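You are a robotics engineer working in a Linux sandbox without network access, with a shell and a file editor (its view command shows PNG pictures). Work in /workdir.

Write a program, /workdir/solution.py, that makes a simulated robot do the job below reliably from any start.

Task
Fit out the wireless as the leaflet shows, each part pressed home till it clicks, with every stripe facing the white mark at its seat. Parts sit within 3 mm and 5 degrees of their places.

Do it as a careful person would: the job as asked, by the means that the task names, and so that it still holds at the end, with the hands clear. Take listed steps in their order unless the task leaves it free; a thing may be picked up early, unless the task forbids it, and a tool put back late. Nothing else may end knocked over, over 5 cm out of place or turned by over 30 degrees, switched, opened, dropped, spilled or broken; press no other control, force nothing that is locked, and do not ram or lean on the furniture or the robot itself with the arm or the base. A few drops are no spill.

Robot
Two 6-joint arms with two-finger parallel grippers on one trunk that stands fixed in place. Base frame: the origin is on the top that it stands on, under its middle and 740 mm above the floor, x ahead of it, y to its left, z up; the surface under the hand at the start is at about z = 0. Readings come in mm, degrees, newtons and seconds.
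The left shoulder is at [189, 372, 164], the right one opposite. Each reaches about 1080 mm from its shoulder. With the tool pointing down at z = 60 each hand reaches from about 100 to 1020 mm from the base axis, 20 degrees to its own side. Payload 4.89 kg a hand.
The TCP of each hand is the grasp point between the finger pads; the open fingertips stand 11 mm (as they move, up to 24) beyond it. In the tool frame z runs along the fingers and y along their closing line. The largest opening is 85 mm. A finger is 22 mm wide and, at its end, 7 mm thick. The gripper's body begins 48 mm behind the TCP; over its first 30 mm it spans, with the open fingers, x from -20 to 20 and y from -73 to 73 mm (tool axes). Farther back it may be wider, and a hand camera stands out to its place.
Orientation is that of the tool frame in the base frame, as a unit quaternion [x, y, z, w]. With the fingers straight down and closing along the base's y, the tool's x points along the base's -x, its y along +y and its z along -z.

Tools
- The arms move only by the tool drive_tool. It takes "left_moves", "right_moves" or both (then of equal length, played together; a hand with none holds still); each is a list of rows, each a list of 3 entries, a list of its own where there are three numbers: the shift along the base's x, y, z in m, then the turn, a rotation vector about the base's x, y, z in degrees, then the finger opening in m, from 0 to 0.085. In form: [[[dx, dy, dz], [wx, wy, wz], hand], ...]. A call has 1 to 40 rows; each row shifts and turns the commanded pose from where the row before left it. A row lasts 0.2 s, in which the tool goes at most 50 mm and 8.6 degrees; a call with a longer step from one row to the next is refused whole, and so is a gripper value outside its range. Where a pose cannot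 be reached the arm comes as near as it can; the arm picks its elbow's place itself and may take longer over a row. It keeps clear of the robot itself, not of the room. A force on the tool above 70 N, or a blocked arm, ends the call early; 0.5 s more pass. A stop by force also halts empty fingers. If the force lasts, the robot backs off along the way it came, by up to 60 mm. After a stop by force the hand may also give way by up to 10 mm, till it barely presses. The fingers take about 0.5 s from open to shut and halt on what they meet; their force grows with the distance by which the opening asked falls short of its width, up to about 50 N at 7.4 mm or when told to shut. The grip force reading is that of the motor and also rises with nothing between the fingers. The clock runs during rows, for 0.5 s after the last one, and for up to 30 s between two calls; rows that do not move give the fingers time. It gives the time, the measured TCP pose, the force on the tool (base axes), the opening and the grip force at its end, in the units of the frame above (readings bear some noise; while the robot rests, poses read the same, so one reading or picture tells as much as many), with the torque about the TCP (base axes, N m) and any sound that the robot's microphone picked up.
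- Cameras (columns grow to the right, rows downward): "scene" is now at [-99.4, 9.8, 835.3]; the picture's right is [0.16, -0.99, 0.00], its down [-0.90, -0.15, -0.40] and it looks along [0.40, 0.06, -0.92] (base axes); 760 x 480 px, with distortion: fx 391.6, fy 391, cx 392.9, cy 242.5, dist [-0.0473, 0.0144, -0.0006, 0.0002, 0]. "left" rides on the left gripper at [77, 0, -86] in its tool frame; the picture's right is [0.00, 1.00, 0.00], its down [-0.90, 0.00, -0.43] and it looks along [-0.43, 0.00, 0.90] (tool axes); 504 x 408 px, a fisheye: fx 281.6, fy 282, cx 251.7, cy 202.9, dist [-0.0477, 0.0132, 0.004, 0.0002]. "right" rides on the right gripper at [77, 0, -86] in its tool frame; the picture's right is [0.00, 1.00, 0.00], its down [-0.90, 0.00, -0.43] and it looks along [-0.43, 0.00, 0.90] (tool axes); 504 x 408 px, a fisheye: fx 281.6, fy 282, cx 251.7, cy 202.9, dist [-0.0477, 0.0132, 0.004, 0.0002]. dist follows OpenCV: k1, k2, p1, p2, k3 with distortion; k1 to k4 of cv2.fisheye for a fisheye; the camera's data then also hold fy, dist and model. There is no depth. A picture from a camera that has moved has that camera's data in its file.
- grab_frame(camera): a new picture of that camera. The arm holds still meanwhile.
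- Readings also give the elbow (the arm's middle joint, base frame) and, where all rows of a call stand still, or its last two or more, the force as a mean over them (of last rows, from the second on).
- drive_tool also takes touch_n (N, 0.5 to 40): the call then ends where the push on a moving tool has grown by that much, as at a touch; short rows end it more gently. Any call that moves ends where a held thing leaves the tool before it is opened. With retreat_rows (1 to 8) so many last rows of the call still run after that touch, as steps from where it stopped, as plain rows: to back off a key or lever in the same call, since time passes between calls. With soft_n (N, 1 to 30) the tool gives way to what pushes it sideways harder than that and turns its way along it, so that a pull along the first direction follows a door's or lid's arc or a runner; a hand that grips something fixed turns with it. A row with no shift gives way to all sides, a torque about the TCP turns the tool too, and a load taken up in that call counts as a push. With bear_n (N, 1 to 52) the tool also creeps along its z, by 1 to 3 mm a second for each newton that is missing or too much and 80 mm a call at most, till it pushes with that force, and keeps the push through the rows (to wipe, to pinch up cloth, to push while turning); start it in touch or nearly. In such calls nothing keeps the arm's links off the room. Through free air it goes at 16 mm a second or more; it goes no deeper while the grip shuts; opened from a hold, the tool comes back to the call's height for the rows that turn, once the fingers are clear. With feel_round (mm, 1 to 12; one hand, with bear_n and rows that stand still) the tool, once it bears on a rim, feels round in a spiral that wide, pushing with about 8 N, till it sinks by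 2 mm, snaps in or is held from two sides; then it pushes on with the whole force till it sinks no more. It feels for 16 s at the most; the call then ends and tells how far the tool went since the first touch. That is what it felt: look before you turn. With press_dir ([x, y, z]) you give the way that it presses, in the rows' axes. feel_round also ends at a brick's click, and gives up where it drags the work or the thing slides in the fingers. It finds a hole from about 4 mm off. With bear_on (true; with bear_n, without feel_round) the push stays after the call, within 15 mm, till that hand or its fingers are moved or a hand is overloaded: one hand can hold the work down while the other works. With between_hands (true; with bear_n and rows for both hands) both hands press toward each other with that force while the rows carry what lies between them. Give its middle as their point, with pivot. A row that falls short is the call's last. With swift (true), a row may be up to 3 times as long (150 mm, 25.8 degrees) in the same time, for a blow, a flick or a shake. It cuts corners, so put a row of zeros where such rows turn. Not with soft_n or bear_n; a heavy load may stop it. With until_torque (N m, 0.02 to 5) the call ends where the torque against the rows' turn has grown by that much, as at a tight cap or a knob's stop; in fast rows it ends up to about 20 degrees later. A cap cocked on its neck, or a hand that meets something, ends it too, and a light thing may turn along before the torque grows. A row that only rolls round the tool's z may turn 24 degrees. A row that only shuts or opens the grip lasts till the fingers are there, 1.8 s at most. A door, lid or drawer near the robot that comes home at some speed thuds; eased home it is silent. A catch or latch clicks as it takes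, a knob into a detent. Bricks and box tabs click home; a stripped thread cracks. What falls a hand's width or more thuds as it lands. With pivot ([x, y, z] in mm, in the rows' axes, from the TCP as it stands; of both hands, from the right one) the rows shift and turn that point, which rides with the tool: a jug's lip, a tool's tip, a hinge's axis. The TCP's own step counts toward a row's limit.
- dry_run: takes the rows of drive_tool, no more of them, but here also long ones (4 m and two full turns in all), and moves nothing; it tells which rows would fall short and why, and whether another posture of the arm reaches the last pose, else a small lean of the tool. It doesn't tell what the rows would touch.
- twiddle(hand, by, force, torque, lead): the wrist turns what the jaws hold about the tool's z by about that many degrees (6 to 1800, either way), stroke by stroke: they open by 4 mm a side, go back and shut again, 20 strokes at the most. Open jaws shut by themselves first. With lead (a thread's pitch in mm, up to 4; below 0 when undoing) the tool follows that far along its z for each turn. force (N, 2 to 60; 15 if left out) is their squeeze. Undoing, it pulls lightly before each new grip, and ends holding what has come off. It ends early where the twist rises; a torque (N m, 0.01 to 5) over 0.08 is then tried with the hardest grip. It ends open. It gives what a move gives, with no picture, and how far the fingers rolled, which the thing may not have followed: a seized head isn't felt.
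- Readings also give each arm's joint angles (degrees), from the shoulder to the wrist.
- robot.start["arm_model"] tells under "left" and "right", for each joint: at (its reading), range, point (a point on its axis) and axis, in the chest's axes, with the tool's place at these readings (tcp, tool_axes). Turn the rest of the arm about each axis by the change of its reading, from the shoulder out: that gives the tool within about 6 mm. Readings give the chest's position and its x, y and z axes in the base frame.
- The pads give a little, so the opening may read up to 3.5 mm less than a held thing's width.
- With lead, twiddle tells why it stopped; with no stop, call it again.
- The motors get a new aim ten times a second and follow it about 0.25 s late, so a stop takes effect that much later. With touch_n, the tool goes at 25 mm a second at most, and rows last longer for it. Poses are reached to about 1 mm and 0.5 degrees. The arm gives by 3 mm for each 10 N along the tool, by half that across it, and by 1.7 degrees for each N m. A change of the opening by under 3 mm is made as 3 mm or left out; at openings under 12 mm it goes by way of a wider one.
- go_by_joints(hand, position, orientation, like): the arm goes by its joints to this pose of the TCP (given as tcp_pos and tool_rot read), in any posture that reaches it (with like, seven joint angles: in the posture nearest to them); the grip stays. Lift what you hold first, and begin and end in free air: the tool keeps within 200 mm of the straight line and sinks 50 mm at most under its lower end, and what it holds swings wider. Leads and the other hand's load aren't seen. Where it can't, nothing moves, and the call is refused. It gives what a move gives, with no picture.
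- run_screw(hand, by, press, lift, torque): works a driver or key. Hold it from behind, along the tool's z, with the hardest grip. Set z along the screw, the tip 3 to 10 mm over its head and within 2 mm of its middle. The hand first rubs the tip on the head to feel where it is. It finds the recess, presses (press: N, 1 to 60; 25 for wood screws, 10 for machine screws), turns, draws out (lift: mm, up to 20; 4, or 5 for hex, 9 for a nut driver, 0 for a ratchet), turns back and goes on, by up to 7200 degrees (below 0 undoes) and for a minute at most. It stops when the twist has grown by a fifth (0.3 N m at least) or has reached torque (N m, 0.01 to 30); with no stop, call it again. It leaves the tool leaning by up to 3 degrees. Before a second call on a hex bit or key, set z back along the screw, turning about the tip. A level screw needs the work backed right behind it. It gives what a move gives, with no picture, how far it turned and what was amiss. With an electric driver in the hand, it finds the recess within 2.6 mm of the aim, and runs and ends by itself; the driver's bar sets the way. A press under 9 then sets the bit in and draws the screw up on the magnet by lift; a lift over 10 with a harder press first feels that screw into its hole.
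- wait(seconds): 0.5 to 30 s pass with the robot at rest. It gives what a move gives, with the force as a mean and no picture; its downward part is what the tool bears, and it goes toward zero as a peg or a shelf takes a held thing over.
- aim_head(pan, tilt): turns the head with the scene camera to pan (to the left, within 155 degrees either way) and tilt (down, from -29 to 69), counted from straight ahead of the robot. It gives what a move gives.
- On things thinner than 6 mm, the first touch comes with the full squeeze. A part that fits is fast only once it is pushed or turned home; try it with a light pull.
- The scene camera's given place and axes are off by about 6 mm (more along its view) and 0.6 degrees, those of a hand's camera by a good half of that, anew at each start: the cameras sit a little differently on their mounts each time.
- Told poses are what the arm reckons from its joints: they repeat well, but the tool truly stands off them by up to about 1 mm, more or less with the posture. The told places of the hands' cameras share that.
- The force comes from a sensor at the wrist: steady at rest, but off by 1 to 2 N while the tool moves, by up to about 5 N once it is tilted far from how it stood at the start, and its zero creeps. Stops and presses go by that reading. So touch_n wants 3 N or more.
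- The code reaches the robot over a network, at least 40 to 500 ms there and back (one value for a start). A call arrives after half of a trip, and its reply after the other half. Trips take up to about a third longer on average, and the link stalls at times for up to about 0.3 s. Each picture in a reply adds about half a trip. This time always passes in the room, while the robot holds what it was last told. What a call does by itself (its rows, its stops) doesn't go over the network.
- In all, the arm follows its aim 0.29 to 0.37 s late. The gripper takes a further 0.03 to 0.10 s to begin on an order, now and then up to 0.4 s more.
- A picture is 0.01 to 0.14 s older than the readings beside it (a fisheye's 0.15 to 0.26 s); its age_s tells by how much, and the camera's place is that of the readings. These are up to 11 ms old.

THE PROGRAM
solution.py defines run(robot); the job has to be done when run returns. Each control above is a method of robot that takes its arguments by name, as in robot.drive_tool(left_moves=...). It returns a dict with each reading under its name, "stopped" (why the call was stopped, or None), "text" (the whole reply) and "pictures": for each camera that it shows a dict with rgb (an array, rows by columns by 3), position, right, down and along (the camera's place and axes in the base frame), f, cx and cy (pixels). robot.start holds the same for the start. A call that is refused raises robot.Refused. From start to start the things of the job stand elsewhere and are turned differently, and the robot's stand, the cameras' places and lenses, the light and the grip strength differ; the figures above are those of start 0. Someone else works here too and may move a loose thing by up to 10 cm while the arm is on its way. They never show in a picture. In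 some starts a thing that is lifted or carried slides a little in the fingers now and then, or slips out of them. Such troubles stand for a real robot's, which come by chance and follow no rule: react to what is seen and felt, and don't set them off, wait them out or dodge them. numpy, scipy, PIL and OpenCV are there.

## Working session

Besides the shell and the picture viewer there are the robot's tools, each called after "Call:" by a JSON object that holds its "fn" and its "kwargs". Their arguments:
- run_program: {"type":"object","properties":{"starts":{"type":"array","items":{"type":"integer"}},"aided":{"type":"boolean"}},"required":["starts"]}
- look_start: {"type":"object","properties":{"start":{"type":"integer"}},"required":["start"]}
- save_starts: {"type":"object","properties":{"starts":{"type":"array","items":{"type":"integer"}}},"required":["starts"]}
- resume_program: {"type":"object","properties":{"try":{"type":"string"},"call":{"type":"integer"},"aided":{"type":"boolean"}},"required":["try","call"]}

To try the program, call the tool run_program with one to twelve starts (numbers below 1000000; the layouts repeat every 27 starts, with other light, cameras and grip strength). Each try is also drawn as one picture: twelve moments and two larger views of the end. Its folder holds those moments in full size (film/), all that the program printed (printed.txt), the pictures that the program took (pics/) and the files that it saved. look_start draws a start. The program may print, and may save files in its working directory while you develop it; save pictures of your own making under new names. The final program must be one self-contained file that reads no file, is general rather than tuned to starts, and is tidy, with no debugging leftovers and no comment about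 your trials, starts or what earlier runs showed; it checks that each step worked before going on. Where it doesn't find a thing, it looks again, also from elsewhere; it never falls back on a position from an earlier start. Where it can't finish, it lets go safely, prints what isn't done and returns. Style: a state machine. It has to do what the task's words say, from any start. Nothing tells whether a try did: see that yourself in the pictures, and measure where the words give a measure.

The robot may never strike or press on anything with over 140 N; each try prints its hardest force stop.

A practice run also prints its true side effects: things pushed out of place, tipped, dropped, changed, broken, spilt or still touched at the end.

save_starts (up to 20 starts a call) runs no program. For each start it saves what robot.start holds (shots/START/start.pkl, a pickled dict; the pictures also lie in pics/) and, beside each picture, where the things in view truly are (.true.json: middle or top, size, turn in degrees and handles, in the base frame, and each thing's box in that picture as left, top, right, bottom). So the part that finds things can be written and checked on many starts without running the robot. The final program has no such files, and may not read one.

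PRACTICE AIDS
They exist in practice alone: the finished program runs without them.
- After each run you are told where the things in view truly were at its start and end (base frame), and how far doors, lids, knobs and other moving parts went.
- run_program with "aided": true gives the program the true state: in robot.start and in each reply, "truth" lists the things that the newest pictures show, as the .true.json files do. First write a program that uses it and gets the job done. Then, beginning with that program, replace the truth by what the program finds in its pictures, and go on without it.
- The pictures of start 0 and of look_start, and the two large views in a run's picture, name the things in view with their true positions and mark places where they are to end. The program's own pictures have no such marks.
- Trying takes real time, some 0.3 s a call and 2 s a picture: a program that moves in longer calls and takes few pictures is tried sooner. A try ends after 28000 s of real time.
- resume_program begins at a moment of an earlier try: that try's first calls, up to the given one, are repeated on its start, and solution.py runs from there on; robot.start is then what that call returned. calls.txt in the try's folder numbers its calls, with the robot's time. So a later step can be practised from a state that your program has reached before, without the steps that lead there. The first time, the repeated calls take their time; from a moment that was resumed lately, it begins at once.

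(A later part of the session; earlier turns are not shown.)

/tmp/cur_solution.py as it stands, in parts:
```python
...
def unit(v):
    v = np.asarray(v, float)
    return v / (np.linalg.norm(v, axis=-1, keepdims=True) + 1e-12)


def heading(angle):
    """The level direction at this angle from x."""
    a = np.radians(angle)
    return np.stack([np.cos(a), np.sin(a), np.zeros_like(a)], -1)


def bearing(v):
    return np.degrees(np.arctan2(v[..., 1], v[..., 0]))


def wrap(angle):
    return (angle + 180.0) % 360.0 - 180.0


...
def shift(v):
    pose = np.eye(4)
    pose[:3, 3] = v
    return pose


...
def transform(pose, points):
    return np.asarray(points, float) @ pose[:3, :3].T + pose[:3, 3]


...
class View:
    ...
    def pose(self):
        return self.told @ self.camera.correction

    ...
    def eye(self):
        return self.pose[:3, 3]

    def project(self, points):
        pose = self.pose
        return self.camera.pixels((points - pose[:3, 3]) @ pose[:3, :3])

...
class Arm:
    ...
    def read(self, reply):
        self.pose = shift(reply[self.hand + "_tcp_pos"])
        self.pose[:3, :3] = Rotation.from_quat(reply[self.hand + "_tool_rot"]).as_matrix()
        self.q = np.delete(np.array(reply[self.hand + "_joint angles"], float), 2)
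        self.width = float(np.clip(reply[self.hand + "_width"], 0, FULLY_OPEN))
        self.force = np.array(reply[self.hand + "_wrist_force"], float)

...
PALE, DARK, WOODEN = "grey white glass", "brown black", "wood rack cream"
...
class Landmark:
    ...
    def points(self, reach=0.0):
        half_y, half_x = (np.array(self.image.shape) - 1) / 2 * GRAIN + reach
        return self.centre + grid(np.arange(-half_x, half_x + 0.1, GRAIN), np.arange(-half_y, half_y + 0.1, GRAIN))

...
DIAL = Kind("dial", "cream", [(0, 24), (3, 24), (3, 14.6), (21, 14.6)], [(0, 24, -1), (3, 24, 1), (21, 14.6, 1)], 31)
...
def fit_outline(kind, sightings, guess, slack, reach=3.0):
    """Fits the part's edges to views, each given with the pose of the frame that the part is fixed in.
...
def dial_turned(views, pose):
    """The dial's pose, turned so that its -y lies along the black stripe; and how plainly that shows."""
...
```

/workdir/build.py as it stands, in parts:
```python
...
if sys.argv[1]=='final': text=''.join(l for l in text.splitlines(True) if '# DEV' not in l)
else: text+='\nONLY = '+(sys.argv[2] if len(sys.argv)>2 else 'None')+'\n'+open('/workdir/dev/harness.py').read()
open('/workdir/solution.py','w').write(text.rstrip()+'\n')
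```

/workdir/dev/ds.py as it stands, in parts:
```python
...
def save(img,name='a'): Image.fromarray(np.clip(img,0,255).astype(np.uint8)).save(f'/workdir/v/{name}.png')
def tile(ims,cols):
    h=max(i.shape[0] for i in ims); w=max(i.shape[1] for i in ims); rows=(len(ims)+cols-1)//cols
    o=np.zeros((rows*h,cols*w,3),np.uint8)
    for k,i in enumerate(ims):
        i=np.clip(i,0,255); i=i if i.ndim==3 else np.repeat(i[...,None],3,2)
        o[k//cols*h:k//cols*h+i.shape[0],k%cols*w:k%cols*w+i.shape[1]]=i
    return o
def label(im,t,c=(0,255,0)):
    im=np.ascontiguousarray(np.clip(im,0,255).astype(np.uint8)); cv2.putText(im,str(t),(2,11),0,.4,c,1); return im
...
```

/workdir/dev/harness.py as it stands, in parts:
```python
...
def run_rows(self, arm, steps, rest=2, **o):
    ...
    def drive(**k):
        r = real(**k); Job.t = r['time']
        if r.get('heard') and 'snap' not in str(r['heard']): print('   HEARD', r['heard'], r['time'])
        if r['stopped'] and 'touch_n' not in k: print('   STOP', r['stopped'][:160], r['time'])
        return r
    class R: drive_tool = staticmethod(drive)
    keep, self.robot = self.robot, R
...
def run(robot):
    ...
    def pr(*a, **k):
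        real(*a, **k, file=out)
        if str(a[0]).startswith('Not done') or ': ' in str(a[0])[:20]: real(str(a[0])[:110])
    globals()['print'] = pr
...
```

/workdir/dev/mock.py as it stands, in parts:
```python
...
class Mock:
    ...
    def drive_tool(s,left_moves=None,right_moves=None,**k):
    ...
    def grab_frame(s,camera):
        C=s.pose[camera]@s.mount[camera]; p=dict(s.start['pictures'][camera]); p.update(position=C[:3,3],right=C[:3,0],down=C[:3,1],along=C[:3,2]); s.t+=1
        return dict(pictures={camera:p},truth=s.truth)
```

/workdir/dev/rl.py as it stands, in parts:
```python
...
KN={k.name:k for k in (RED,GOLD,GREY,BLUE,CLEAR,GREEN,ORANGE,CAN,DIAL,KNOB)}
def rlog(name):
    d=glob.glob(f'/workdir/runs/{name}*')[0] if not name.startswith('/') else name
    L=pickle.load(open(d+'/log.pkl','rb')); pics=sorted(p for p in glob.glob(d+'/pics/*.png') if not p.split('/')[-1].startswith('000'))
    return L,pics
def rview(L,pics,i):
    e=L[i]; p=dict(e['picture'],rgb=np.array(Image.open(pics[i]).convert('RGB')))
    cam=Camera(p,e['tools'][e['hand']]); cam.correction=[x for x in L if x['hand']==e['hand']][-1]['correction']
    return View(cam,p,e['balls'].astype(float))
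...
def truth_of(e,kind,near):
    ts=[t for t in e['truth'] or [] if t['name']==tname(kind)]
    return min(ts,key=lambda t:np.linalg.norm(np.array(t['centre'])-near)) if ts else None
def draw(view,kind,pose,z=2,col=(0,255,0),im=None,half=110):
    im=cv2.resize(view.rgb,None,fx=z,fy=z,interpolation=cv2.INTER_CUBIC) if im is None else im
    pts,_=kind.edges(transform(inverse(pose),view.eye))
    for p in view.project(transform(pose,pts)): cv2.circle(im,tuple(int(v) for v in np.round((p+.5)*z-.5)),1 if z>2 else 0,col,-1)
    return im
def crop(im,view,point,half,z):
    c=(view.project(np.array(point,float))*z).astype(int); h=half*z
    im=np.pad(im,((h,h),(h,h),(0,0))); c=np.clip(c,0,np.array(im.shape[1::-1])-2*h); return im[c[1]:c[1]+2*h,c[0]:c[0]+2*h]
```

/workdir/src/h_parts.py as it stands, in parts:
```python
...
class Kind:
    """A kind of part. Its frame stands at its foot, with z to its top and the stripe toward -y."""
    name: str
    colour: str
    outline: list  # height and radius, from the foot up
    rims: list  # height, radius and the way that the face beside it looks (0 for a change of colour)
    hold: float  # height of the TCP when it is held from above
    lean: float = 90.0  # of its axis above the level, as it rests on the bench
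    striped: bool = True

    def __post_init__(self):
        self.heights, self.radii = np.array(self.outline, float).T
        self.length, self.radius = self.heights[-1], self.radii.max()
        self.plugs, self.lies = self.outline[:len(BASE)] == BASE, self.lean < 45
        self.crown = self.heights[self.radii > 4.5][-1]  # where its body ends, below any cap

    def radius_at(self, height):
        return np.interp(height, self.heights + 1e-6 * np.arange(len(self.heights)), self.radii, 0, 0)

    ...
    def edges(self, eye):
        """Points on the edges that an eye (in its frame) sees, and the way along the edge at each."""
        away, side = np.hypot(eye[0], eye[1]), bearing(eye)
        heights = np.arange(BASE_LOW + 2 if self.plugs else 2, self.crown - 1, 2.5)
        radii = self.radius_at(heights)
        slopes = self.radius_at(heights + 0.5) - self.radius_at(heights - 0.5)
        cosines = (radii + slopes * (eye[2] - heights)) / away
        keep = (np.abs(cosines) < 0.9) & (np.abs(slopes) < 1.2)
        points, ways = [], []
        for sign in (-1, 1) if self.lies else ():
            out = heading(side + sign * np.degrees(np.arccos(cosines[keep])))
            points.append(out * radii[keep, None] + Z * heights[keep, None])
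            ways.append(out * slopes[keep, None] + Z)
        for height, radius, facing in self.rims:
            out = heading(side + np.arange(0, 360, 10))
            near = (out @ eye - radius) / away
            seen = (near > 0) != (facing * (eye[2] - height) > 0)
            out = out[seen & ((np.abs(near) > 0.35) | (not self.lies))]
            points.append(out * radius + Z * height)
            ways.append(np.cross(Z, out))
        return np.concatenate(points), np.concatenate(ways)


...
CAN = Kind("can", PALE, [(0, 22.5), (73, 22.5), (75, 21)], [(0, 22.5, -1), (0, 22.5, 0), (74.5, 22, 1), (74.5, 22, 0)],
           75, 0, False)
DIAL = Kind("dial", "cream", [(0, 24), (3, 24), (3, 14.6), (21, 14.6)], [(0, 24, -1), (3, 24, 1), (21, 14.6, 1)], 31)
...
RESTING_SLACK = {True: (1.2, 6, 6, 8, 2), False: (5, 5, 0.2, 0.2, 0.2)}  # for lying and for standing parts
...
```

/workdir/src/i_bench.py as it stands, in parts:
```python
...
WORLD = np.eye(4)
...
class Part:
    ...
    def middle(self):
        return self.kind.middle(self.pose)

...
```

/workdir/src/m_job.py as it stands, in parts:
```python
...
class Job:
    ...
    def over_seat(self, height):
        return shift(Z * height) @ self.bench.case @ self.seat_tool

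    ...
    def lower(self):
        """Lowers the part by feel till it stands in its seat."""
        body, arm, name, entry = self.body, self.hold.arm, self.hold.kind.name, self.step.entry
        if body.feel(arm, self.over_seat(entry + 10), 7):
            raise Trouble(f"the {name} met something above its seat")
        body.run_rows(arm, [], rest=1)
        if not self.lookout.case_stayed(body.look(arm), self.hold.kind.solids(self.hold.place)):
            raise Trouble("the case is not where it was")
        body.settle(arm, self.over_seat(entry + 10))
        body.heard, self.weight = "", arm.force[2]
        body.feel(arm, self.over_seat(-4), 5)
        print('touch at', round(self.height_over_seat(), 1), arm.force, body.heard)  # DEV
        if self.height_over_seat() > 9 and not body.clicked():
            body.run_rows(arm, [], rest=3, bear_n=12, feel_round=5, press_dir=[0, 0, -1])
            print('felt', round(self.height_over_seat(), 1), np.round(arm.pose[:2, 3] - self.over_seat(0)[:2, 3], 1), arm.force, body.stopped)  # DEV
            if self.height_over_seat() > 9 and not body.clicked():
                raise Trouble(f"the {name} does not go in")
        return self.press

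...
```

```bash
cd /workdir && cat > dev/herr.py <<'E'
exec(open('/workdir/dev/rl.py').read())
for d in sorted(sum([glob.glob(f'/workdir/runs/{a}*') for a in sys.argv[1:]],[])):
    L,pics=rlog(d); print('==',d[-12:]); line=''
    for i,e in enumerate(L):
        if e['hold'] and e['state'] in('measure','come_over_seat','lower'):
            if e['state']=='measure' and L[i+1]['state']=='measure': continue
            h,k,P=e['hold']; k=KN[k]
            if e['state']=='measure': P=L[i+1]['hold'][2] if L[i+1]['hold'] else P
            T=e['tools'][h]; W=T@P; t=truth_of(e,k,k.middle(W))
            if not t: continue
            err=(np.array(t['centre'])-k.middle(W))@T[:3,:3]
            line+=f" {e['state'][:4]} {np.round(err,1)}"
            if e['state']=='lower':
                c=[x for x in e['truth'] if 'case' in x['name']]; C=L[min(i+1,len(L)-1)]['case']
                ce=np.round((np.array(c[0]['centre'])-C[:3,3])*[1,1,0]@T[:3,:3],1)[:2] if c else None
                print(i,k.name[:6],h[0],line,'tilt',t['tilt'],'held tilt',np.round(np.degrees(P[:2,2]),1),'case',ce,c and round(wrap(c[0]['yaw']-bearing(C[:3,0])),1)); line=''
E
python3 dev/herr.py 015 | sed 's/  */ /g'
```

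```text
== /015_start10
26 red va r meas [-1. -0.4 2.4] come [-1.5 0.4 2.1] lowe [-1.6 0.5 2.5] tilt 3 held tilt [-0.2 0.2] case [0.7 0.9] -0.2
37 gold v l meas [1.4 0.2 1.4] come [1.8 0.6 5.6] lowe [1.9 0.6 5.1] tilt 2 held tilt [0.2 0.3] case [ 0.1 -0.3] -0.2
48 grey v l meas [-0.2 -0.2 -0.3] come [ 0.3 -0.4 -0.1] lowe [-0. -0. -0.7] tilt 0 held tilt [-1.1 -0.1] case [ 0.2 -0.4] -0.1
59 blue v r meas [ 0.4 -0.2 0.4] come [-0. -0.1 0.8] lowe [ 0.2 -0.3 1.1] tilt 1 held tilt [ 0.3 -0.1] case [ 0.9 -1. ] -0.2
65 blue v r meas [0.1 0.4 0. ] come [-0.1 0.7 -0.3] lowe [ 0.1 0.2 -0.3] tilt 1 held tilt [ 0.4 -0.6] case [ 0.7 -1.2] -0.3
71 blue v r meas [0.5 0.2 0.7] come [ 0.5 -0.2 0.7] lowe [-0.1 -0.1 0.4] tilt 1 held tilt [-1. -0.1] case [ 0.7 -1.3] -0.2
77 blue v r meas [ 0.4 -0. 0.4] come [ 0.4 0. -0.5] lowe [ 0.1 -1. 0.3] tilt 0 held tilt [-1.5 0.1] case [ 0.6 -1. ] -0.2
83 blue v r meas [ 4.2 -0.3 -0.5] come [ 3.8 0. -0.8] lowe [ 4.5 -0.2 -0.9] tilt 3 held tilt [-1.6 0.2] case [ 0.7 -1.2] -0.1
96 clear l meas [-0.2 0.4 -0. ] come [ 0.2 -0.3 4.2] come [-0.8 -0.3 4.4] come [-0.4 0.5 4. ] lowe [0. 0.2 4. ] tilt 1 held tilt [ 0.2 -0.4] case [0.5 0.1] -0.2
107 green l meas [ 0.5 -0.1 1.3] come [ 0.6 -0.4 1.8] lowe [-0.2 0.3 1.1] tilt 0 held tilt [-0.3 0.8] case [-0.1 -0.5] -0.1
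118 orange l meas [ 1. 0.1 -0.5] come [-0.1 0.3 -0.6] lowe [-0.2 0.4 -0.8] tilt 0 held tilt [-0.6 0.3] case [ 0.3 -0. ] -0.1
129 can r meas [ 0.2 0.1 -0. ] come [ 0.1 -0.1 0.4] lowe [-0.3 0. -0.1] tilt 0 held tilt [-1. -0.6] case [ 0.9 -1.1] -0.1
141 can l meas [-0.4 -0.4 -1.1] come [-0.6 0.5 -0.3] lowe [ 0.1 -0.3 0. ] tilt 1 held tilt [-1.1 0.3] case [0.3 0.4] -0.1
146 dial l come [-0.7 -0.7 0.1] lowe [-0.5 -1.2 0.4] tilt 0 held tilt [-0. 0.] case [ 0. -0.6] -0.1
151 knob l come [ 0.3 -1.1 -0.7] lowe [-0.3 -1. -1.4] tilt 1 held tilt [0. 0.] case [ 0.3 -0.6] -0.1
156 knob l come [ 0.1 -1. -0.1] lowe [ 0.3 -0.9 -0.2] tilt 0 held tilt [0. 0.] case [-0.1 -0.7] -0.1
== s/015_start2
27 red va l meas [-0.5 0. 0.1] come [ 0.6 0.2 -0.2] lowe [-0. -0.1 -0.1] tilt 1 held tilt [1.1 0.6] case [ 0.3 -0.2] 0.3
38 gold v l meas [0.4 1. 0.2] come [-0.5 -0.2 0. ] lowe [-0.2 0.1 0.4] tilt 0 held tilt [ 0.4 -0.4] case [0.5 0.2] 0.3
49 grey v r meas [-0.1 -0.3 -0. ] come [-1.7 -0.4 -0.2] lowe [-1.3 0.6 -0.4] tilt 3 held tilt [0.4 0.2] case [ 0.4 -1.1] 0.3
60 blue v l meas [-0.1 -0.5 1.3] come [-0.2 -0.2 1.4] lowe [ 0.4 -0.1 1.1] tilt 0 held tilt [ 0.6 -0.3] case [-0. -0.5] 0.3
71 clear r meas [0.4 0.4 1. ] come [0.1 0.1 1.4] lowe [0. 0.1 1.6] tilt 1 held tilt [-0. 0.7] case [ 0.4 -1. ] 0.3
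82 green r meas [0.5 0.1 0.1] come [-0. -0.2 0.4] lowe [ 0.4 0. -0.2] tilt 1 held tilt [-1.3 -0.2] case [-0.1 0.1] 0.3
93 orange r meas [-1. 0.2 1.3] come [-0.8 -0. 1.4] lowe [-1.1 -0.3 0.5] tilt 1 held tilt [ 0.2 -0.5] case [ 0.5 -1.3] 0.3
104 can r meas [ 0.4 -0.1 -0.8] come [-0.3 0.2 0. ] lowe [ 0.2 -0.1 0.1] tilt 1 held tilt [ 2.1 -2.1] case [-0.1 0.1] 0.3
116 can r meas [ 0.3 -0.7 1.4] come [-0.3 0.5 1.2] lowe [-0. -0.3 1.4] tilt 0 held tilt [-1.6 -0.6] case [-0.8 -0.4] 0.3
121 dial l come [-0.3 -0.4 0.1] lowe [-0.2 -0.5 0.5] tilt 1 held tilt [-0. 0.] case [1. 0.4] 0.3
126 knob l come [-0.1 0.3 -0.1] lowe [ 0.2 0.6 -0.4] tilt 0 held tilt [ 0. -0.] case [1.2 0.1] 0.3
131 knob l come [ 0.2 0.1 -0.1] lowe [ 0.5 -0.8 0. ] tilt 0 held tilt [0. 0.] case [ 0.5 -1. ] 0.3
== s/015_start3
26 red va l meas [-0. -1. 0.5] come [-0.6 -0.4 0.2] lowe [ 0.2 -0.8 0.2] tilt 0 held tilt [0.9 0.1] case [ 1. -1.] -0.1
37 gold v r meas [-0.5 0.1 0.7] come [-0.2 0.2 0.7] lowe [0.1 0.2 1. ] tilt 0 held tilt [ 0.6 -0. ] case [ 0.5 -0.9] -0.2
48 grey v l meas [-2.6 -0.9 0.8] come [-3.1 0.1 0. ] lowe [-2.7 -0.1 0.8] tilt 2 held tilt [ 3.5 -0.3] case [ 0.9 -0.6] -0.1
59 blue v r meas [ 0.4 -0.4 1.2] come [ 1.3 0.2 -1.7] lowe [ 0.7 0.8 -1.1] tilt 1 held tilt [-1.5 1.3] case [0.7 0.4] -0.2
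70 clear l meas [0.7 1.1 0.2] come [ 0.4 0.7 -0.1] lowe [ 0.1 0.3 -0.1] tilt 0 held tilt [ 1.5 -0.7] case [-0.4 0.1] -0.1
81 green l meas [-0.9 -0.3 0.4] come [ 0.1 0.1 -0.6] lowe [0.1 0.4 0. ] tilt 0 held tilt [-0.1 -0.9] case [ 0.7 -1.4] -0.1
92 orange r meas [-0.2 0.3 -0.1] come [1.1 0.7 3.8] lowe [1.3 0.4 4.5] tilt 2 held tilt [-1.4 -0.3] case [1.1 0.8] -0.1
107 can l meas [ 0.1 -0.8 0.3] come [0.1 0.1 0.3] lowe [0.3 0.4 0.3] tilt 1 held tilt [-1.2 -3.6] case [ 1.3 -0.3] -0.0
131 dial r come [-0. -0.7 -0.6] lowe [-0.8 -0.9 -0.6] tilt 1 held tilt [ 0. -0.] case [ 1.6 -0.7] -0.1
136 knob r come [ 0.7 0.7 -0.2] lowe [ 0.1 0.9 -0.4] tilt 0 held tilt [ 0. -0.] case [1.1 0.2] -0.1
141 knob r come [-0.7 -0.2 0.6] lowe [-1.2 0.5 0.7] tilt 1 held tilt [-0. -0.] case [-0.8 0.2] -0.0
== s/015_start9
26 red va l meas [0.3 1.1 1. ] come [0.1 1.1 2.1] lowe [-0.2 1.1 2.2] tilt 0 held tilt [ 0.2 -0.3] case [0.5 1.6] -0.3
37 gold v r meas [ 0.2 0.2 -0.1] come [-0.9 0.2 0.1] lowe [-0.4 -0.3 -0.2] tilt 0 held tilt [0.6 0.5] case [ 0.2 -0.4] -0.4
50 blue v l meas [-1. 0.6 1.4] come [-0.2 0.7 2. ] lowe [-0.6 0.9 1.4] tilt 0 held tilt [1. 0.1] case [-0.1 0.8] -0.2
61 clear r meas [ 0.5 -0.1 -0.2] come [-0.1 -0.1 -0.7] lowe [-0.7 0.2 0.1] tilt 0 held tilt [ 1.7 -1.3] case [-0. -0.7] -0.4
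72 green r meas [-0.4 0.2 2.7] come [0.4 0.1 2.8] lowe [ 0.8 -0. 2.8] tilt 0 held tilt [-1.7 1.1] case [-0.1 -0.1] -0.4
83 orange l meas [ 1.1 -0.1 0.4] come [ 0.5 -0.5 1. ] lowe [ 0.1 -0.5 1.1] tilt 2 held tilt [-1.2 1.2] case [ 1. -1.7] -0.3
96 can r meas [ 1.1 -0.5 -0.7] come [ 0.9 -0.3 -0.7] lowe [ 1. -0.4 -0.7] tilt 1 held tilt [-1.5 0.6] case [0.2 0.1] -0.4
107 can l meas [ 0.4 -0.2 0.2] come [ 0.6 -0.5 1. ] lowe [ 0.5 -0.8 1.1] tilt 1 held tilt [-1.3 0.5] case [ 1.6 -0.2] -0.3
112 dial r come [-0.6 0.9 0.2] lowe [-0.3 -0.1 -0.3] tilt 0 held tilt [-0. -0.] case [0.1 0.1] -0.4
117 knob r come [-0.1 -0.2 -0.7] lowe [-0.2 0.5 -1. ] tilt 0 held tilt [ 0. -0.] case [-0.2 0.1] -0.4
122 knob l come [ 0.9 -0.6 -0.6] lowe [ 1.2 -1.1 -0.4] tilt 1 held tilt [ 0. -0.] case [ 0.5 -0.3] -0.4
```

```bash
cd /workdir && grep -n "" runs/015_start9/calls.txt | sed -n '135,150p' | cut -c1-400; ls runs/015_start9
```

```text
135:135 282.2 s drive_tool
136:136 283.2 s drive_tool
137:137 284.3 s drive_tool
138:138 285.3 s drive_tool
139:139 286.4 s drive_tool
140:140 287.5 s drive_tool
141:141 288.5 s drive_tool
142:142 289.5 s drive_tool
143:143 290.5 s drive_tool
144:144 291.6 s drive_tool
145:145 292.7 s drive_tool
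146:146 293.7 s drive_tool
147:147 294.8 s drive_tool
148:148 295.8 s drive_tool
149:149 296.9 s drive_tool
150:150 297.9 s drive_tool
calls.txt
film
film.png
log.pkl
pics
printed.txt
solution.py
trace.txt
```

```bash
cd /workdir && python3 - <<'E'
def sub(p,a,b,n=1):
    s=open(p).read(); assert s.count(a)>=1,(p,a); open(p,'w').write(s.replace(a,b) if n==0 else s.replace(a,b,n))
p='dev/harness.py'
sub(p,"        return r\n","""        if 'short' in r['text']:
            print('   SHORT', [l for l in r['text'].splitlines() if 'short' in l][0][:300], np.round(r['left_joint angles']), np.round(r['right_joint angles']), r['left_tcp_pos'], r['right_tcp_pos'])
        return r
""")
sub(p,"r['stopped'] and 'touch_n' not in k:","r['stopped'] and 'touch_n' not in k and 'bear_n' not in k:")
sub(p,"if str(a[0]).startswith('Not done') or ': ' in str(a[0])[:20]: real(str(a[0])[:110])","if str(a[0]).startswith('Not done'): real(str(a[0])[:110])")
sub('src/m_job.py',"np.round(arm.pose[:2, 3] - self.over_seat(0)[:2, 3], 1), arm.force, body.stopped)","np.round(arm.pose[:2, 3] - self.over_seat(0)[:2, 3], 1), str(body.stopped)[31:50])")
E
cat > /tmp/t/a2.py <<'E'
exec(open('/workdir/dev/rl.py').read())
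ims=[]
for n,idx in (('015_start3',(95,96,97,98,110,111,112,113)),('015_start9',(87,88)),('015_start10',(58,59))):
  L,pics=rlog(n)
  for i in idx:
    e=L[i]; v=rview(L,pics,i); k=KN[e['step']]; P=e['part'] if not e['hold'] else e['tools'][e['hold'][0]]@e['hold'][2]
    im=v.rgb.copy() if P is None else draw(v,k,P,1)
    t=truth_of(e,k,k.middle(P)); print(i,e['state'],k.name,t and (t['centre']-k.middle(P))@P[:3,:3],fit_outline(k,[(v,WORLD)],P,(1.5,1.5,2,2,2),4.0)[1])
    ims.append(label(im,i))
save(tile(ims,4))
E
python3 /tmp/t/a2.py
```

```text
95 approach can [ 2.16  1.55 -1.19] 0.7232142857142857
96 grasp can [ 4.13 -0.34 -1.45] 0.7424242424242424
97 pass_to_top can [ 3.99 -1.09 -5.16] 0.8461538461538461
98 pass_to_top can [ 5.22 -0.64 -5.52] 0.26136363636363635
110 approach can [ 1.53 -1.32  2.36] 0.6428571428571429
111 grasp can [ 3.83  0.16 -1.79] 0.8615384615384616
112 pass_to_top can [ 4.78 -0.41 -5.03] 0.8923076923076924
113 pass_to_top can [ 4.98 -1.26 -5.96] 0.24444444444444444
87 grasp can [ 2.33 -0.69  1.87] 0.569620253164557
88 pass_to_top can [ 5.75 -1.88  5.31] 0.6585365853658537
58 come_over_seat blue valve [-0.11 -0.04 -0.83] 0.7272727272727273
59 lower blue valve [-0.31  0.17 -1.13] 0.7272727272727273
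```

View /workdir/v/a.png

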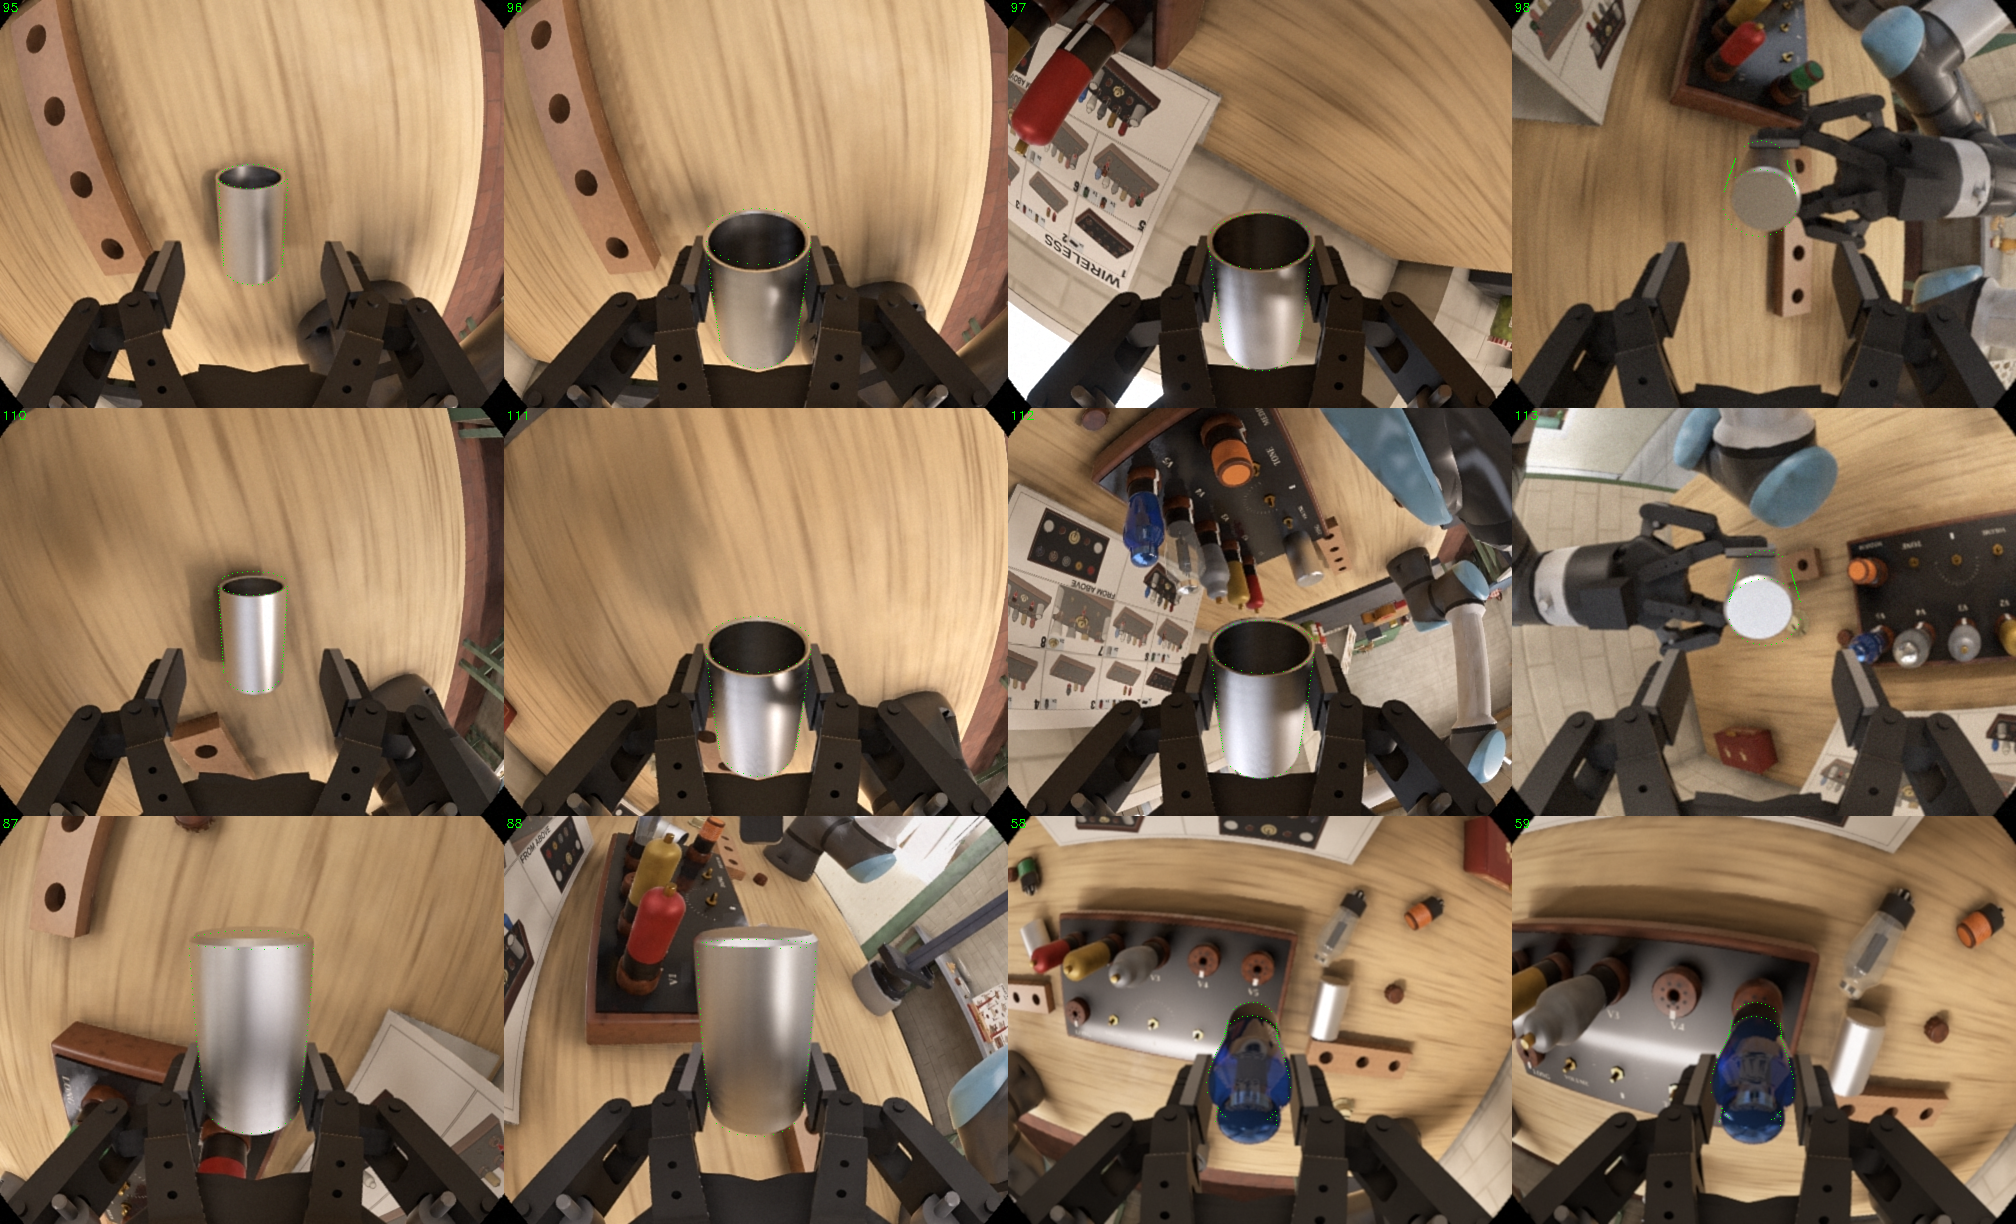

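```bash
cd /workdir && python3 - <<'E'
def sub(p,a,b,n=1):
    s=open(p).read(); assert s.count(a)>=1,(p,a); open(p,'w').write(s.replace(a,b) if n==0 else s.replace(a,b,n))
p='src/h_parts.py'
sub(p,"    striped: bool = True\n","    striped: bool = True\n    bore: float = 0.0  # radius of the opening in its foot\n")
sub(p,"""        return np.concatenate(points), np.concatenate(ways)""","""        if self.bore and eye[2] < -0.2 * away:
            out = heading(np.arange(0, 360, 10.0))
            points.append(out * self.bore)
            ways.append(np.cross(Z, out))
        return np.concatenate(points), np.concatenate(ways)""")
sub(p,"           75, 0, False)","           75, 0, False, 20.5)")
E
cat > /tmp/t/a4.py <<'E'
exec(open('/workdir/dev/rl.py').read())
D=[];J=[]
for d in sorted(glob.glob('/workdir/runs/01[45]*')):
    L,pics=rlog(d)
    for i,e in enumerate(L[:-1]):
        if e['step']=='can' and e['state'] in('approach','grasp','pass_to_top','measure') and (i<56 or '014' not in d):
            P=e['part'] if not e['hold'] else e['tools'][e['hold'][0]]@e['hold'][2]
            t=P is not None and truth_of(e,CAN,CAN.middle(P))
            if not t: continue
            c=np.array(t['centre']); c[2]=22.5 if e['state']=='approach' else c[2]
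            P=shift(c-CAN.middle(P))@P
            if e['state']=='grasp' or e['state']=='pass_to_top':
                e['state']+='own' if e['hand']==e['hold'][0] else 'other'
            D.append((e['state'],rview(L,pics,i),P))
def ev(k):
    R={}
    for s,v,P in D:
        F,sh=fit_outline(k,[(v,WORLD)],P,RESTING_SLACK[True] if s=='approach' else (3,3,3,3,3),3.5)
        d=k.middle(F)-k.middle(P); ray=unit(k.middle(P)-v.eye); R.setdefault(s,[]).append([d@ray,np.linalg.norm(d-ray*(d@ray)),sh])
    print({s:np.round(np.mean(r,0),2).tolist()+[round(np.max(np.array(r)[:,1]),1)] for s,r in R.items()})
for r in (22.5,22.0,21.6):
  for bore in (0,20.0,20.7):
    print(r,bore,end=' '); ev(Kind('can',PALE,[(0,r),(73,r),(75,21)],[(0,r,-1),(0,r,0),(74.5,r-.5,1),(74.5,r-.5,0)],75,0,False,bore))
E
python3 /tmp/t/a4.py | sed 's/np.float64//g'
```

```text
22.5 0 {'approach': [2.12, 0.8, 0.69, (1.6)], 'graspown': [3.91, 1.33, 0.8, (2.7)], 'pass_to_topown': [0.3, 3.23, 0.74, (4.7)], 'pass_to_topother': [3.83, 0.96, 0.7, (1.8)], 'measure': [2.23, 0.98, 0.88, (1.9)]}
22.5 20.0 {'approach': [2.12, 0.7, 0.71, (1.6)], 'graspown': [1.69, 1.19, 0.75, (2.8)], 'pass_to_topown': [0.14, 2.69, 0.68, (4.1)], 'pass_to_topother': [3.83, 0.96, 0.7, (1.8)], 'measure': [2.23, 0.98, 0.88, (1.9)]}
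22.5 20.7 {'approach': [2.3, 0.73, 0.71, (1.6)], 'graspown': [2.73, 1.26, 0.77, (2.7)], 'pass_to_topown': [1.26, 2.62, 0.72, (3.8)], 'pass_to_topother': [3.83, 0.96, 0.7, (1.8)], 'measure': [2.23, 0.98, 0.88, (1.9)]}
22.0 0 {'approach': [1.63, 0.96, 0.7, (1.6)], 'graspown': [2.83, 1.43, 0.81, (2.4)], 'pass_to_topown': [1.15, 2.85, 0.76, (4.6)], 'pass_to_topother': [1.39, 1.04, 0.7, (2.0)], 'measure': [0.96, 0.96, 0.89, (1.9)]}
22.0 20.0 {'approach': [1.58, 0.91, 0.72, (1.6)], 'graspown': [1.29, 1.32, 0.8, (2.2)], 'pass_to_topown': [2.01, 2.0, 0.8, (2.8)], 'pass_to_topother': [1.39, 1.04, 0.7, (2.0)], 'measure': [0.96, 0.96, 0.89, (1.9)]}
22.0 20.7 {'approach': [1.77, 0.94, 0.73, (1.7)], 'graspown': [2.16, 1.34, 0.8, (2.2)], 'pass_to_topown': [2.99, 1.99, 0.82, (2.7)], 'pass_to_topother': [1.39, 1.04, 0.7, (2.0)], 'measure': [0.96, 0.96, 0.89, (1.9)]}
21.6 0 {'approach': [1.1, 1.11, 0.72, (1.8)], 'graspown': [1.14, 1.78, 0.79, (2.7)], 'pass_to_topown': [1.49, 2.61, 0.82, (4.2)], 'pass_to_topother': [-0.37, 1.24, 0.69, (2.7)], 'measure': [-0.04, 0.97, 0.89, (2.0)]}
21.6 20.0 {'approach': [1.02, 1.05, 0.74, (1.8)], 'graspown': [0.2, 1.64, 0.79, (2.5)], 'pass_to_topown': [0.96, 2.29, 0.81, (3.0)], 'pass_to_topother': [-0.37, 1.24, 0.69, (2.7)], 'measure': [-0.04, 0.97, 0.89, (2.0)]}
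21.6 20.7 {'approach': [1.22, 1.09, 0.74, (1.8)], 'graspown': [1.04, 1.64, 0.83, (2.5)], 'pass_to_topown': [1.64, 2.33, 0.85, (3.0)], 'pass_to_topother': [-0.37, 1.24, 0.69, (2.7)], 'measure': [-0.04, 0.97, 0.89, (2.0)]}
```

```bash
cd /workdir && cat > /tmp/t/a5.py <<'E'
exec(open('/workdir/dev/rl.py').read())
ims=[]
for d in sorted(glob.glob('/workdir/runs/01[45]*')):
    L,pics=rlog(d)
    for i,e in enumerate(L):
        if e['step']=='dial':
            P=e['part'] if not e['hold'] else e['tools'][e['hold'][0]]@e['hold'][2]
            if e['state']=='inspect': P=e['case']@shift([0,-40,54])
            t=truth_of(e,DIAL,DIAL.middle(P))
            if not t or np.linalg.norm(t['centre']-DIAL.middle(P))>10: continue
            v=rview(L,pics,i); F,sh=fit_outline(DIAL,[(v,WORLD)],P,(1.5,1.5,.5,.5,.5)); Q,c=dial_turned([v],F)
            print(d[-8:],i,e['state'],'used',round(wrap(t['yaw']-bearing(P[:3,0])),1),'now',round(wrap(t['yaw']-bearing(Q[:3,0])),1),round(c,2),(t['centre']-DIAL.middle(F)))
            if e['state'] in('grasp','inspect','lower'):
                im=draw(v,DIAL,F,3)
                for r in (2,13,17,23): cv2.circle(im,tuple(int(x) for x in np.round((v.project(transform(Q,[0,-r,21 if r<15 else 4]))+.5)*3-.5)),2,(255,0,0),-1)
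                ims.append(label(crop(im,v,DIAL.middle(F),62,3),f'{d[-7:]} {i}'))
save(tile(ims,5))
E
python3 /tmp/t/a5.py
```

```text
4_start0 114 approach used -2.3 now -0.3 1.08 [ 0.36 -0.22  0.7 ]
4_start0 117 grasp used 0.2 now 0.2 1.28 [-0.46 -0.45  0.08]
4_start0 118 come_over_seat used 0.2 now -0.3 1.15 [1.15 0.34 0.18]
4_start0 119 lower used 0.2 now 0.2 1.18 [ 0.86  0.02 -0.04]
4_start0 120 inspect used -0.8 now 0.2 0.96 [ 0.76 -0.29  0.14]
_start10 143 approach used 7.0 now -0.5 0.85 [-0.79 -0.02  0.45]
_start10 144 grasp used -0.2 now 1.8 0.75 [ 0.05 -0.67  0.1 ]
_start10 145 come_over_seat used 2.7 now 0.7 0.69 [-1.18 -0.33 -0.34]
_start10 146 lower used 2.7 now 1.2 0.69 [-1.38 -0.2  -0.66]
_start10 147 inspect used 1.9 now -0.6 0.89 [-0.16 -0.26  0.18]
5_start2 118 approach used 0.1 now -0.4 0.98 [1.12 0.45 0.37]
5_start2 119 grasp used 0.1 now 2.6 0.67 [-0.16  0.63 -0.26]
5_start2 120 come_over_seat used 1.3 now 3.8 0.52 [-0.17  0.51 -0.16]
5_start2 121 lower used 2.3 now 3.8 0.5 [ 0.27  0.12 -0.7 ]
5_start2 122 inspect used 2.3 now -0.2 1.07 [-0.6   0.15  0.13]
5_start3 128 approach used -0.8 now 0.2 1.02 [-0.02  0.73  0.46]
5_start3 129 grasp used 2.6 now 1.1 0.49 [-0.28  0.56  0.18]
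5_start3 130 come_over_seat used 0.6 now -0.9 0.72 [-0.6   1.28  0.26]
5_start3 131 lower used 1.2 now 0.7 0.74 [-1.07  0.72  0.3 ]
5_start3 132 inspect used 5.9 now -0.1 1.1 [-0.5   0.73  0.16]
5_start9 109 approach used 0.7 now -0.8 1.37 [-0.79 -0.09  0.47]
5_start9 110 grasp used 0.5 now -0.0 0.86 [-0.84 -0.44 -0.24]
5_start9 111 come_over_seat used -0.5 now 5.5 0.7 [-1.5   0.75 -0.4 ]
5_start9 112 lower used -0.5 now -2.0 0.66 [-0.44  0.61  0.01]
5_start9 113 inspect used -0.4 now -0.4 1.39 [-0.16  0.56  0.13]
```

View /workdir/v/a.png

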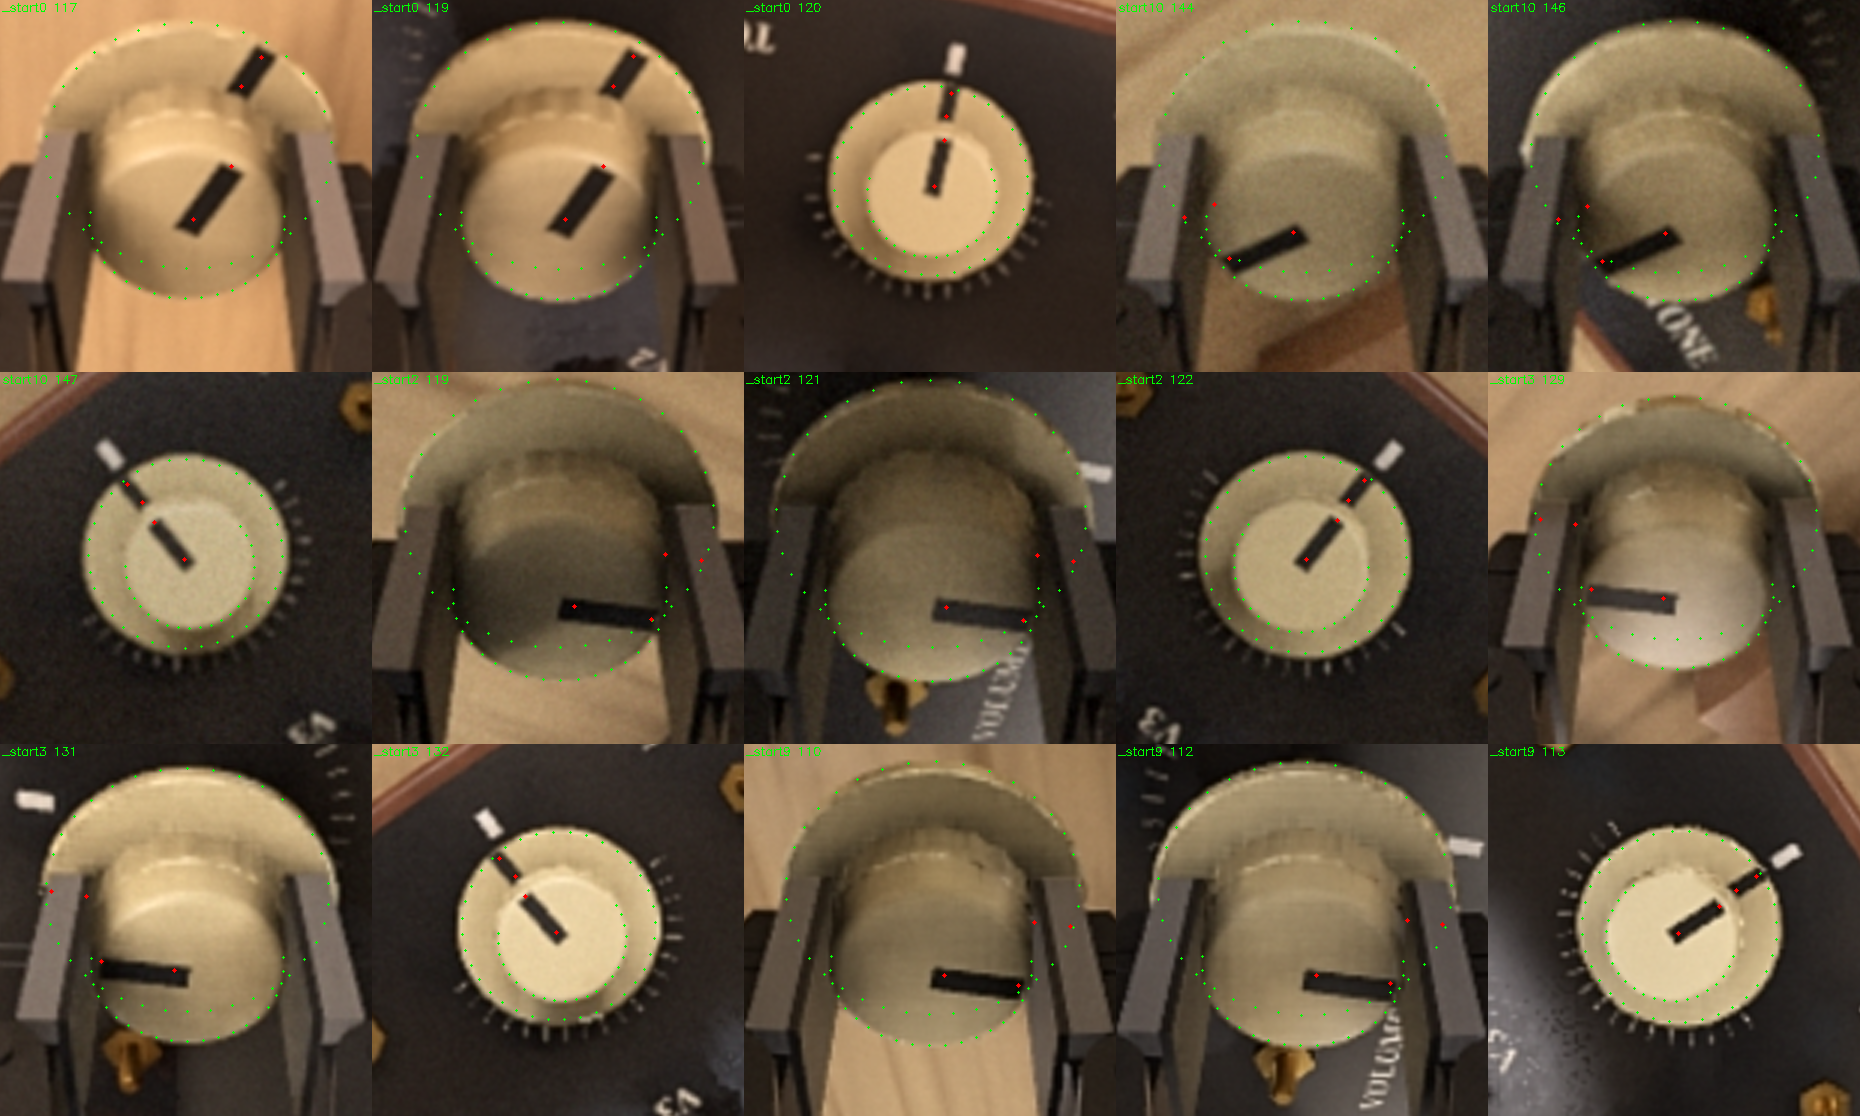

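```bash
cd /workdir && grep -n -A12 "next_step dial" runs/015_start3/trace.txt | tail -8; grep -A22 "next_step dial" runs/015_start3/trace.txt | tail -12; grep -A22 "next_step orange" runs/015_start3/trace.txt | tail -12; awk '$2>1040 && $2<1062' runs/015_start3/calls.txt | tr '\n' ';'
```

```text
179-touch at 11.2 [-0.9 -0.7  1.6] 
180-   STOP stopped in row 3 (right hand): it sank and bears again, or is held from two sides; the commanded pose is now the measured one 1005.5
181-felt 0.9 [-0.7  1.7] [-1.  -0.7  3.5] stopped in row 3 (right hand): it sank and bears again, or is held from two sides; the commanded pose is now the measured one
182-[1006s cpu54 #132] press 
183-  push 0.8 [-2.5 -1.3 12.5] 
184-  push 0.5 [-6.8 -3.7 24.2] 
185-  push 0.1 [-9.3 -4.9 33.9] 
186-  push -2.4 [-10.1  -5.5  37.7] 
  push 0.1 [-9.3 -4.9 33.9] 
  push -2.4 [-10.1  -5.5  37.7] 
  push -3.2 [-12.1  -6.5  45.8] snap
[1018s cpu55 #132] inspect 
inspect dial 0.97 [-0.2 -0.6  4.8] 6.0
   TRUTH [ 0.4 -0.   0.5] yaw 6.0 tilt 0
[1021s cpu55 #133] next_step knob
[1021s cpu55 #133] approach 
[1027s cpu55 #134] grasp 
[1037s cpu55 #135] come_over_seat 
[1041s cpu55 #136] lower 
touch at 1.4 [-0.9 -1.   3.3] 
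felt 2.2 [-3.6  0.9] [-0.7  0.3  3.6] stopped in row 3 (right hand): it sank and bears again, or is held from two sides; the commanded pose is now the measured one
[747s cpu42 #93] press 
  push 1.6 [-2.5 -0.6 12.9] 
  push 1.2 [-5.1 -0.6 23. ] 
  push 0.7 [-3.1 -3.5 30.2] snap
[757s cpu42 #93] inspect 
inspect orange coil 0.7 [0.3 0.2 0.5] 3.8
   TRUTH [-0.5  0.1  0. ] yaw 3.0 tilt 0
[760s cpu42 #94] next_step can
[760s cpu42 #94] approach 
[778s cpu45 #96] grasp 
[788s cpu45 #97] pass_to_top 
511 1041.1 s drive_tool;512 1041.4 s grab_frame;513 1047.6 s drive_tool;514 1048.7 s drive_tool;515 1048.9 s grab_frame;516 1050.6 s drive_tool;517 1052.6 s drive_tool;518 1054.1 s drive_tool;519 1055.6 s drive_tool;520 1057.1 s drive_tool;521 1058.4 s drive_tool;522 1060.1 s drive_tool;523 1061.6 s drive_tool;
```

```bash
cd /workdir && awk '($2>1004 && $2<1022) || ($2>745 && $2<761)' runs/015_start3/calls.txt | tr '\n' ';'; cat > /tmp/exp_tw.py <<'E'

def run(robot):
    np.set_printoptions(suppress=True, precision=2)
    hand='right'; r=robot.start
    def go(rows,o=0.0,**k):
        nonlocal r
        r=robot.drive_tool(right_moves=[[list(map(float,np.array(m)/1000)),list(map(float,w)),o] for m,w in rows],**k); return r
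    def tell(tag):
        t=robot.grab_frame(camera='right')['truth']
        R=Rotation.from_quat(r['right_tool_rot']).as_matrix()
        print(tag,'z',r['right_tcp_pos'][2],'yaw',round(bearing(R[:,0]),1),r['right_wrist_force'],r['right_torque'][2],r.get('heard'),[(x['name'][:4],x['centre'][2],x['yaw']) for x in t if x['name'] in('tuning dial','orange coil','wireless case')])
    z=[((0,0,0),(0,0,0))]
    tell('start')
    for a in (-3,-3,-4,-10,20):
        go([((0,0,0),(0,0,a/4))]*4+z*3); tell(f'tw{a}')
    for k in range(7):
        go([((0,0,1.5),(0,0,0))]*2+z*2); tell('pull')
E
cat src/a_base.py /tmp/exp_tw.py > solution.py
```

```text
349 747.4 s drive_tool;350 748.9 s drive_tool;351 750.4 s drive_tool;352 751.9 s drive_tool;353 753.2 s drive_tool;354 755.3 s drive_tool;355 756.8 s drive_tool;356 759.5 s drive_tool;357 759.7 s grab_frame;491 1005.5 s drive_tool;492 1007.0 s drive_tool;493 1008.5 s drive_tool;494 1010.0 s drive_tool;495 1011.5 s drive_tool;496 1013.0 s drive_tool;497 1014.3 s drive_tool;498 1016.4 s drive_tool;499 1018.0 s drive_tool;500 1021.2 s drive_tool;501 1021.4 s grab_frame;
```

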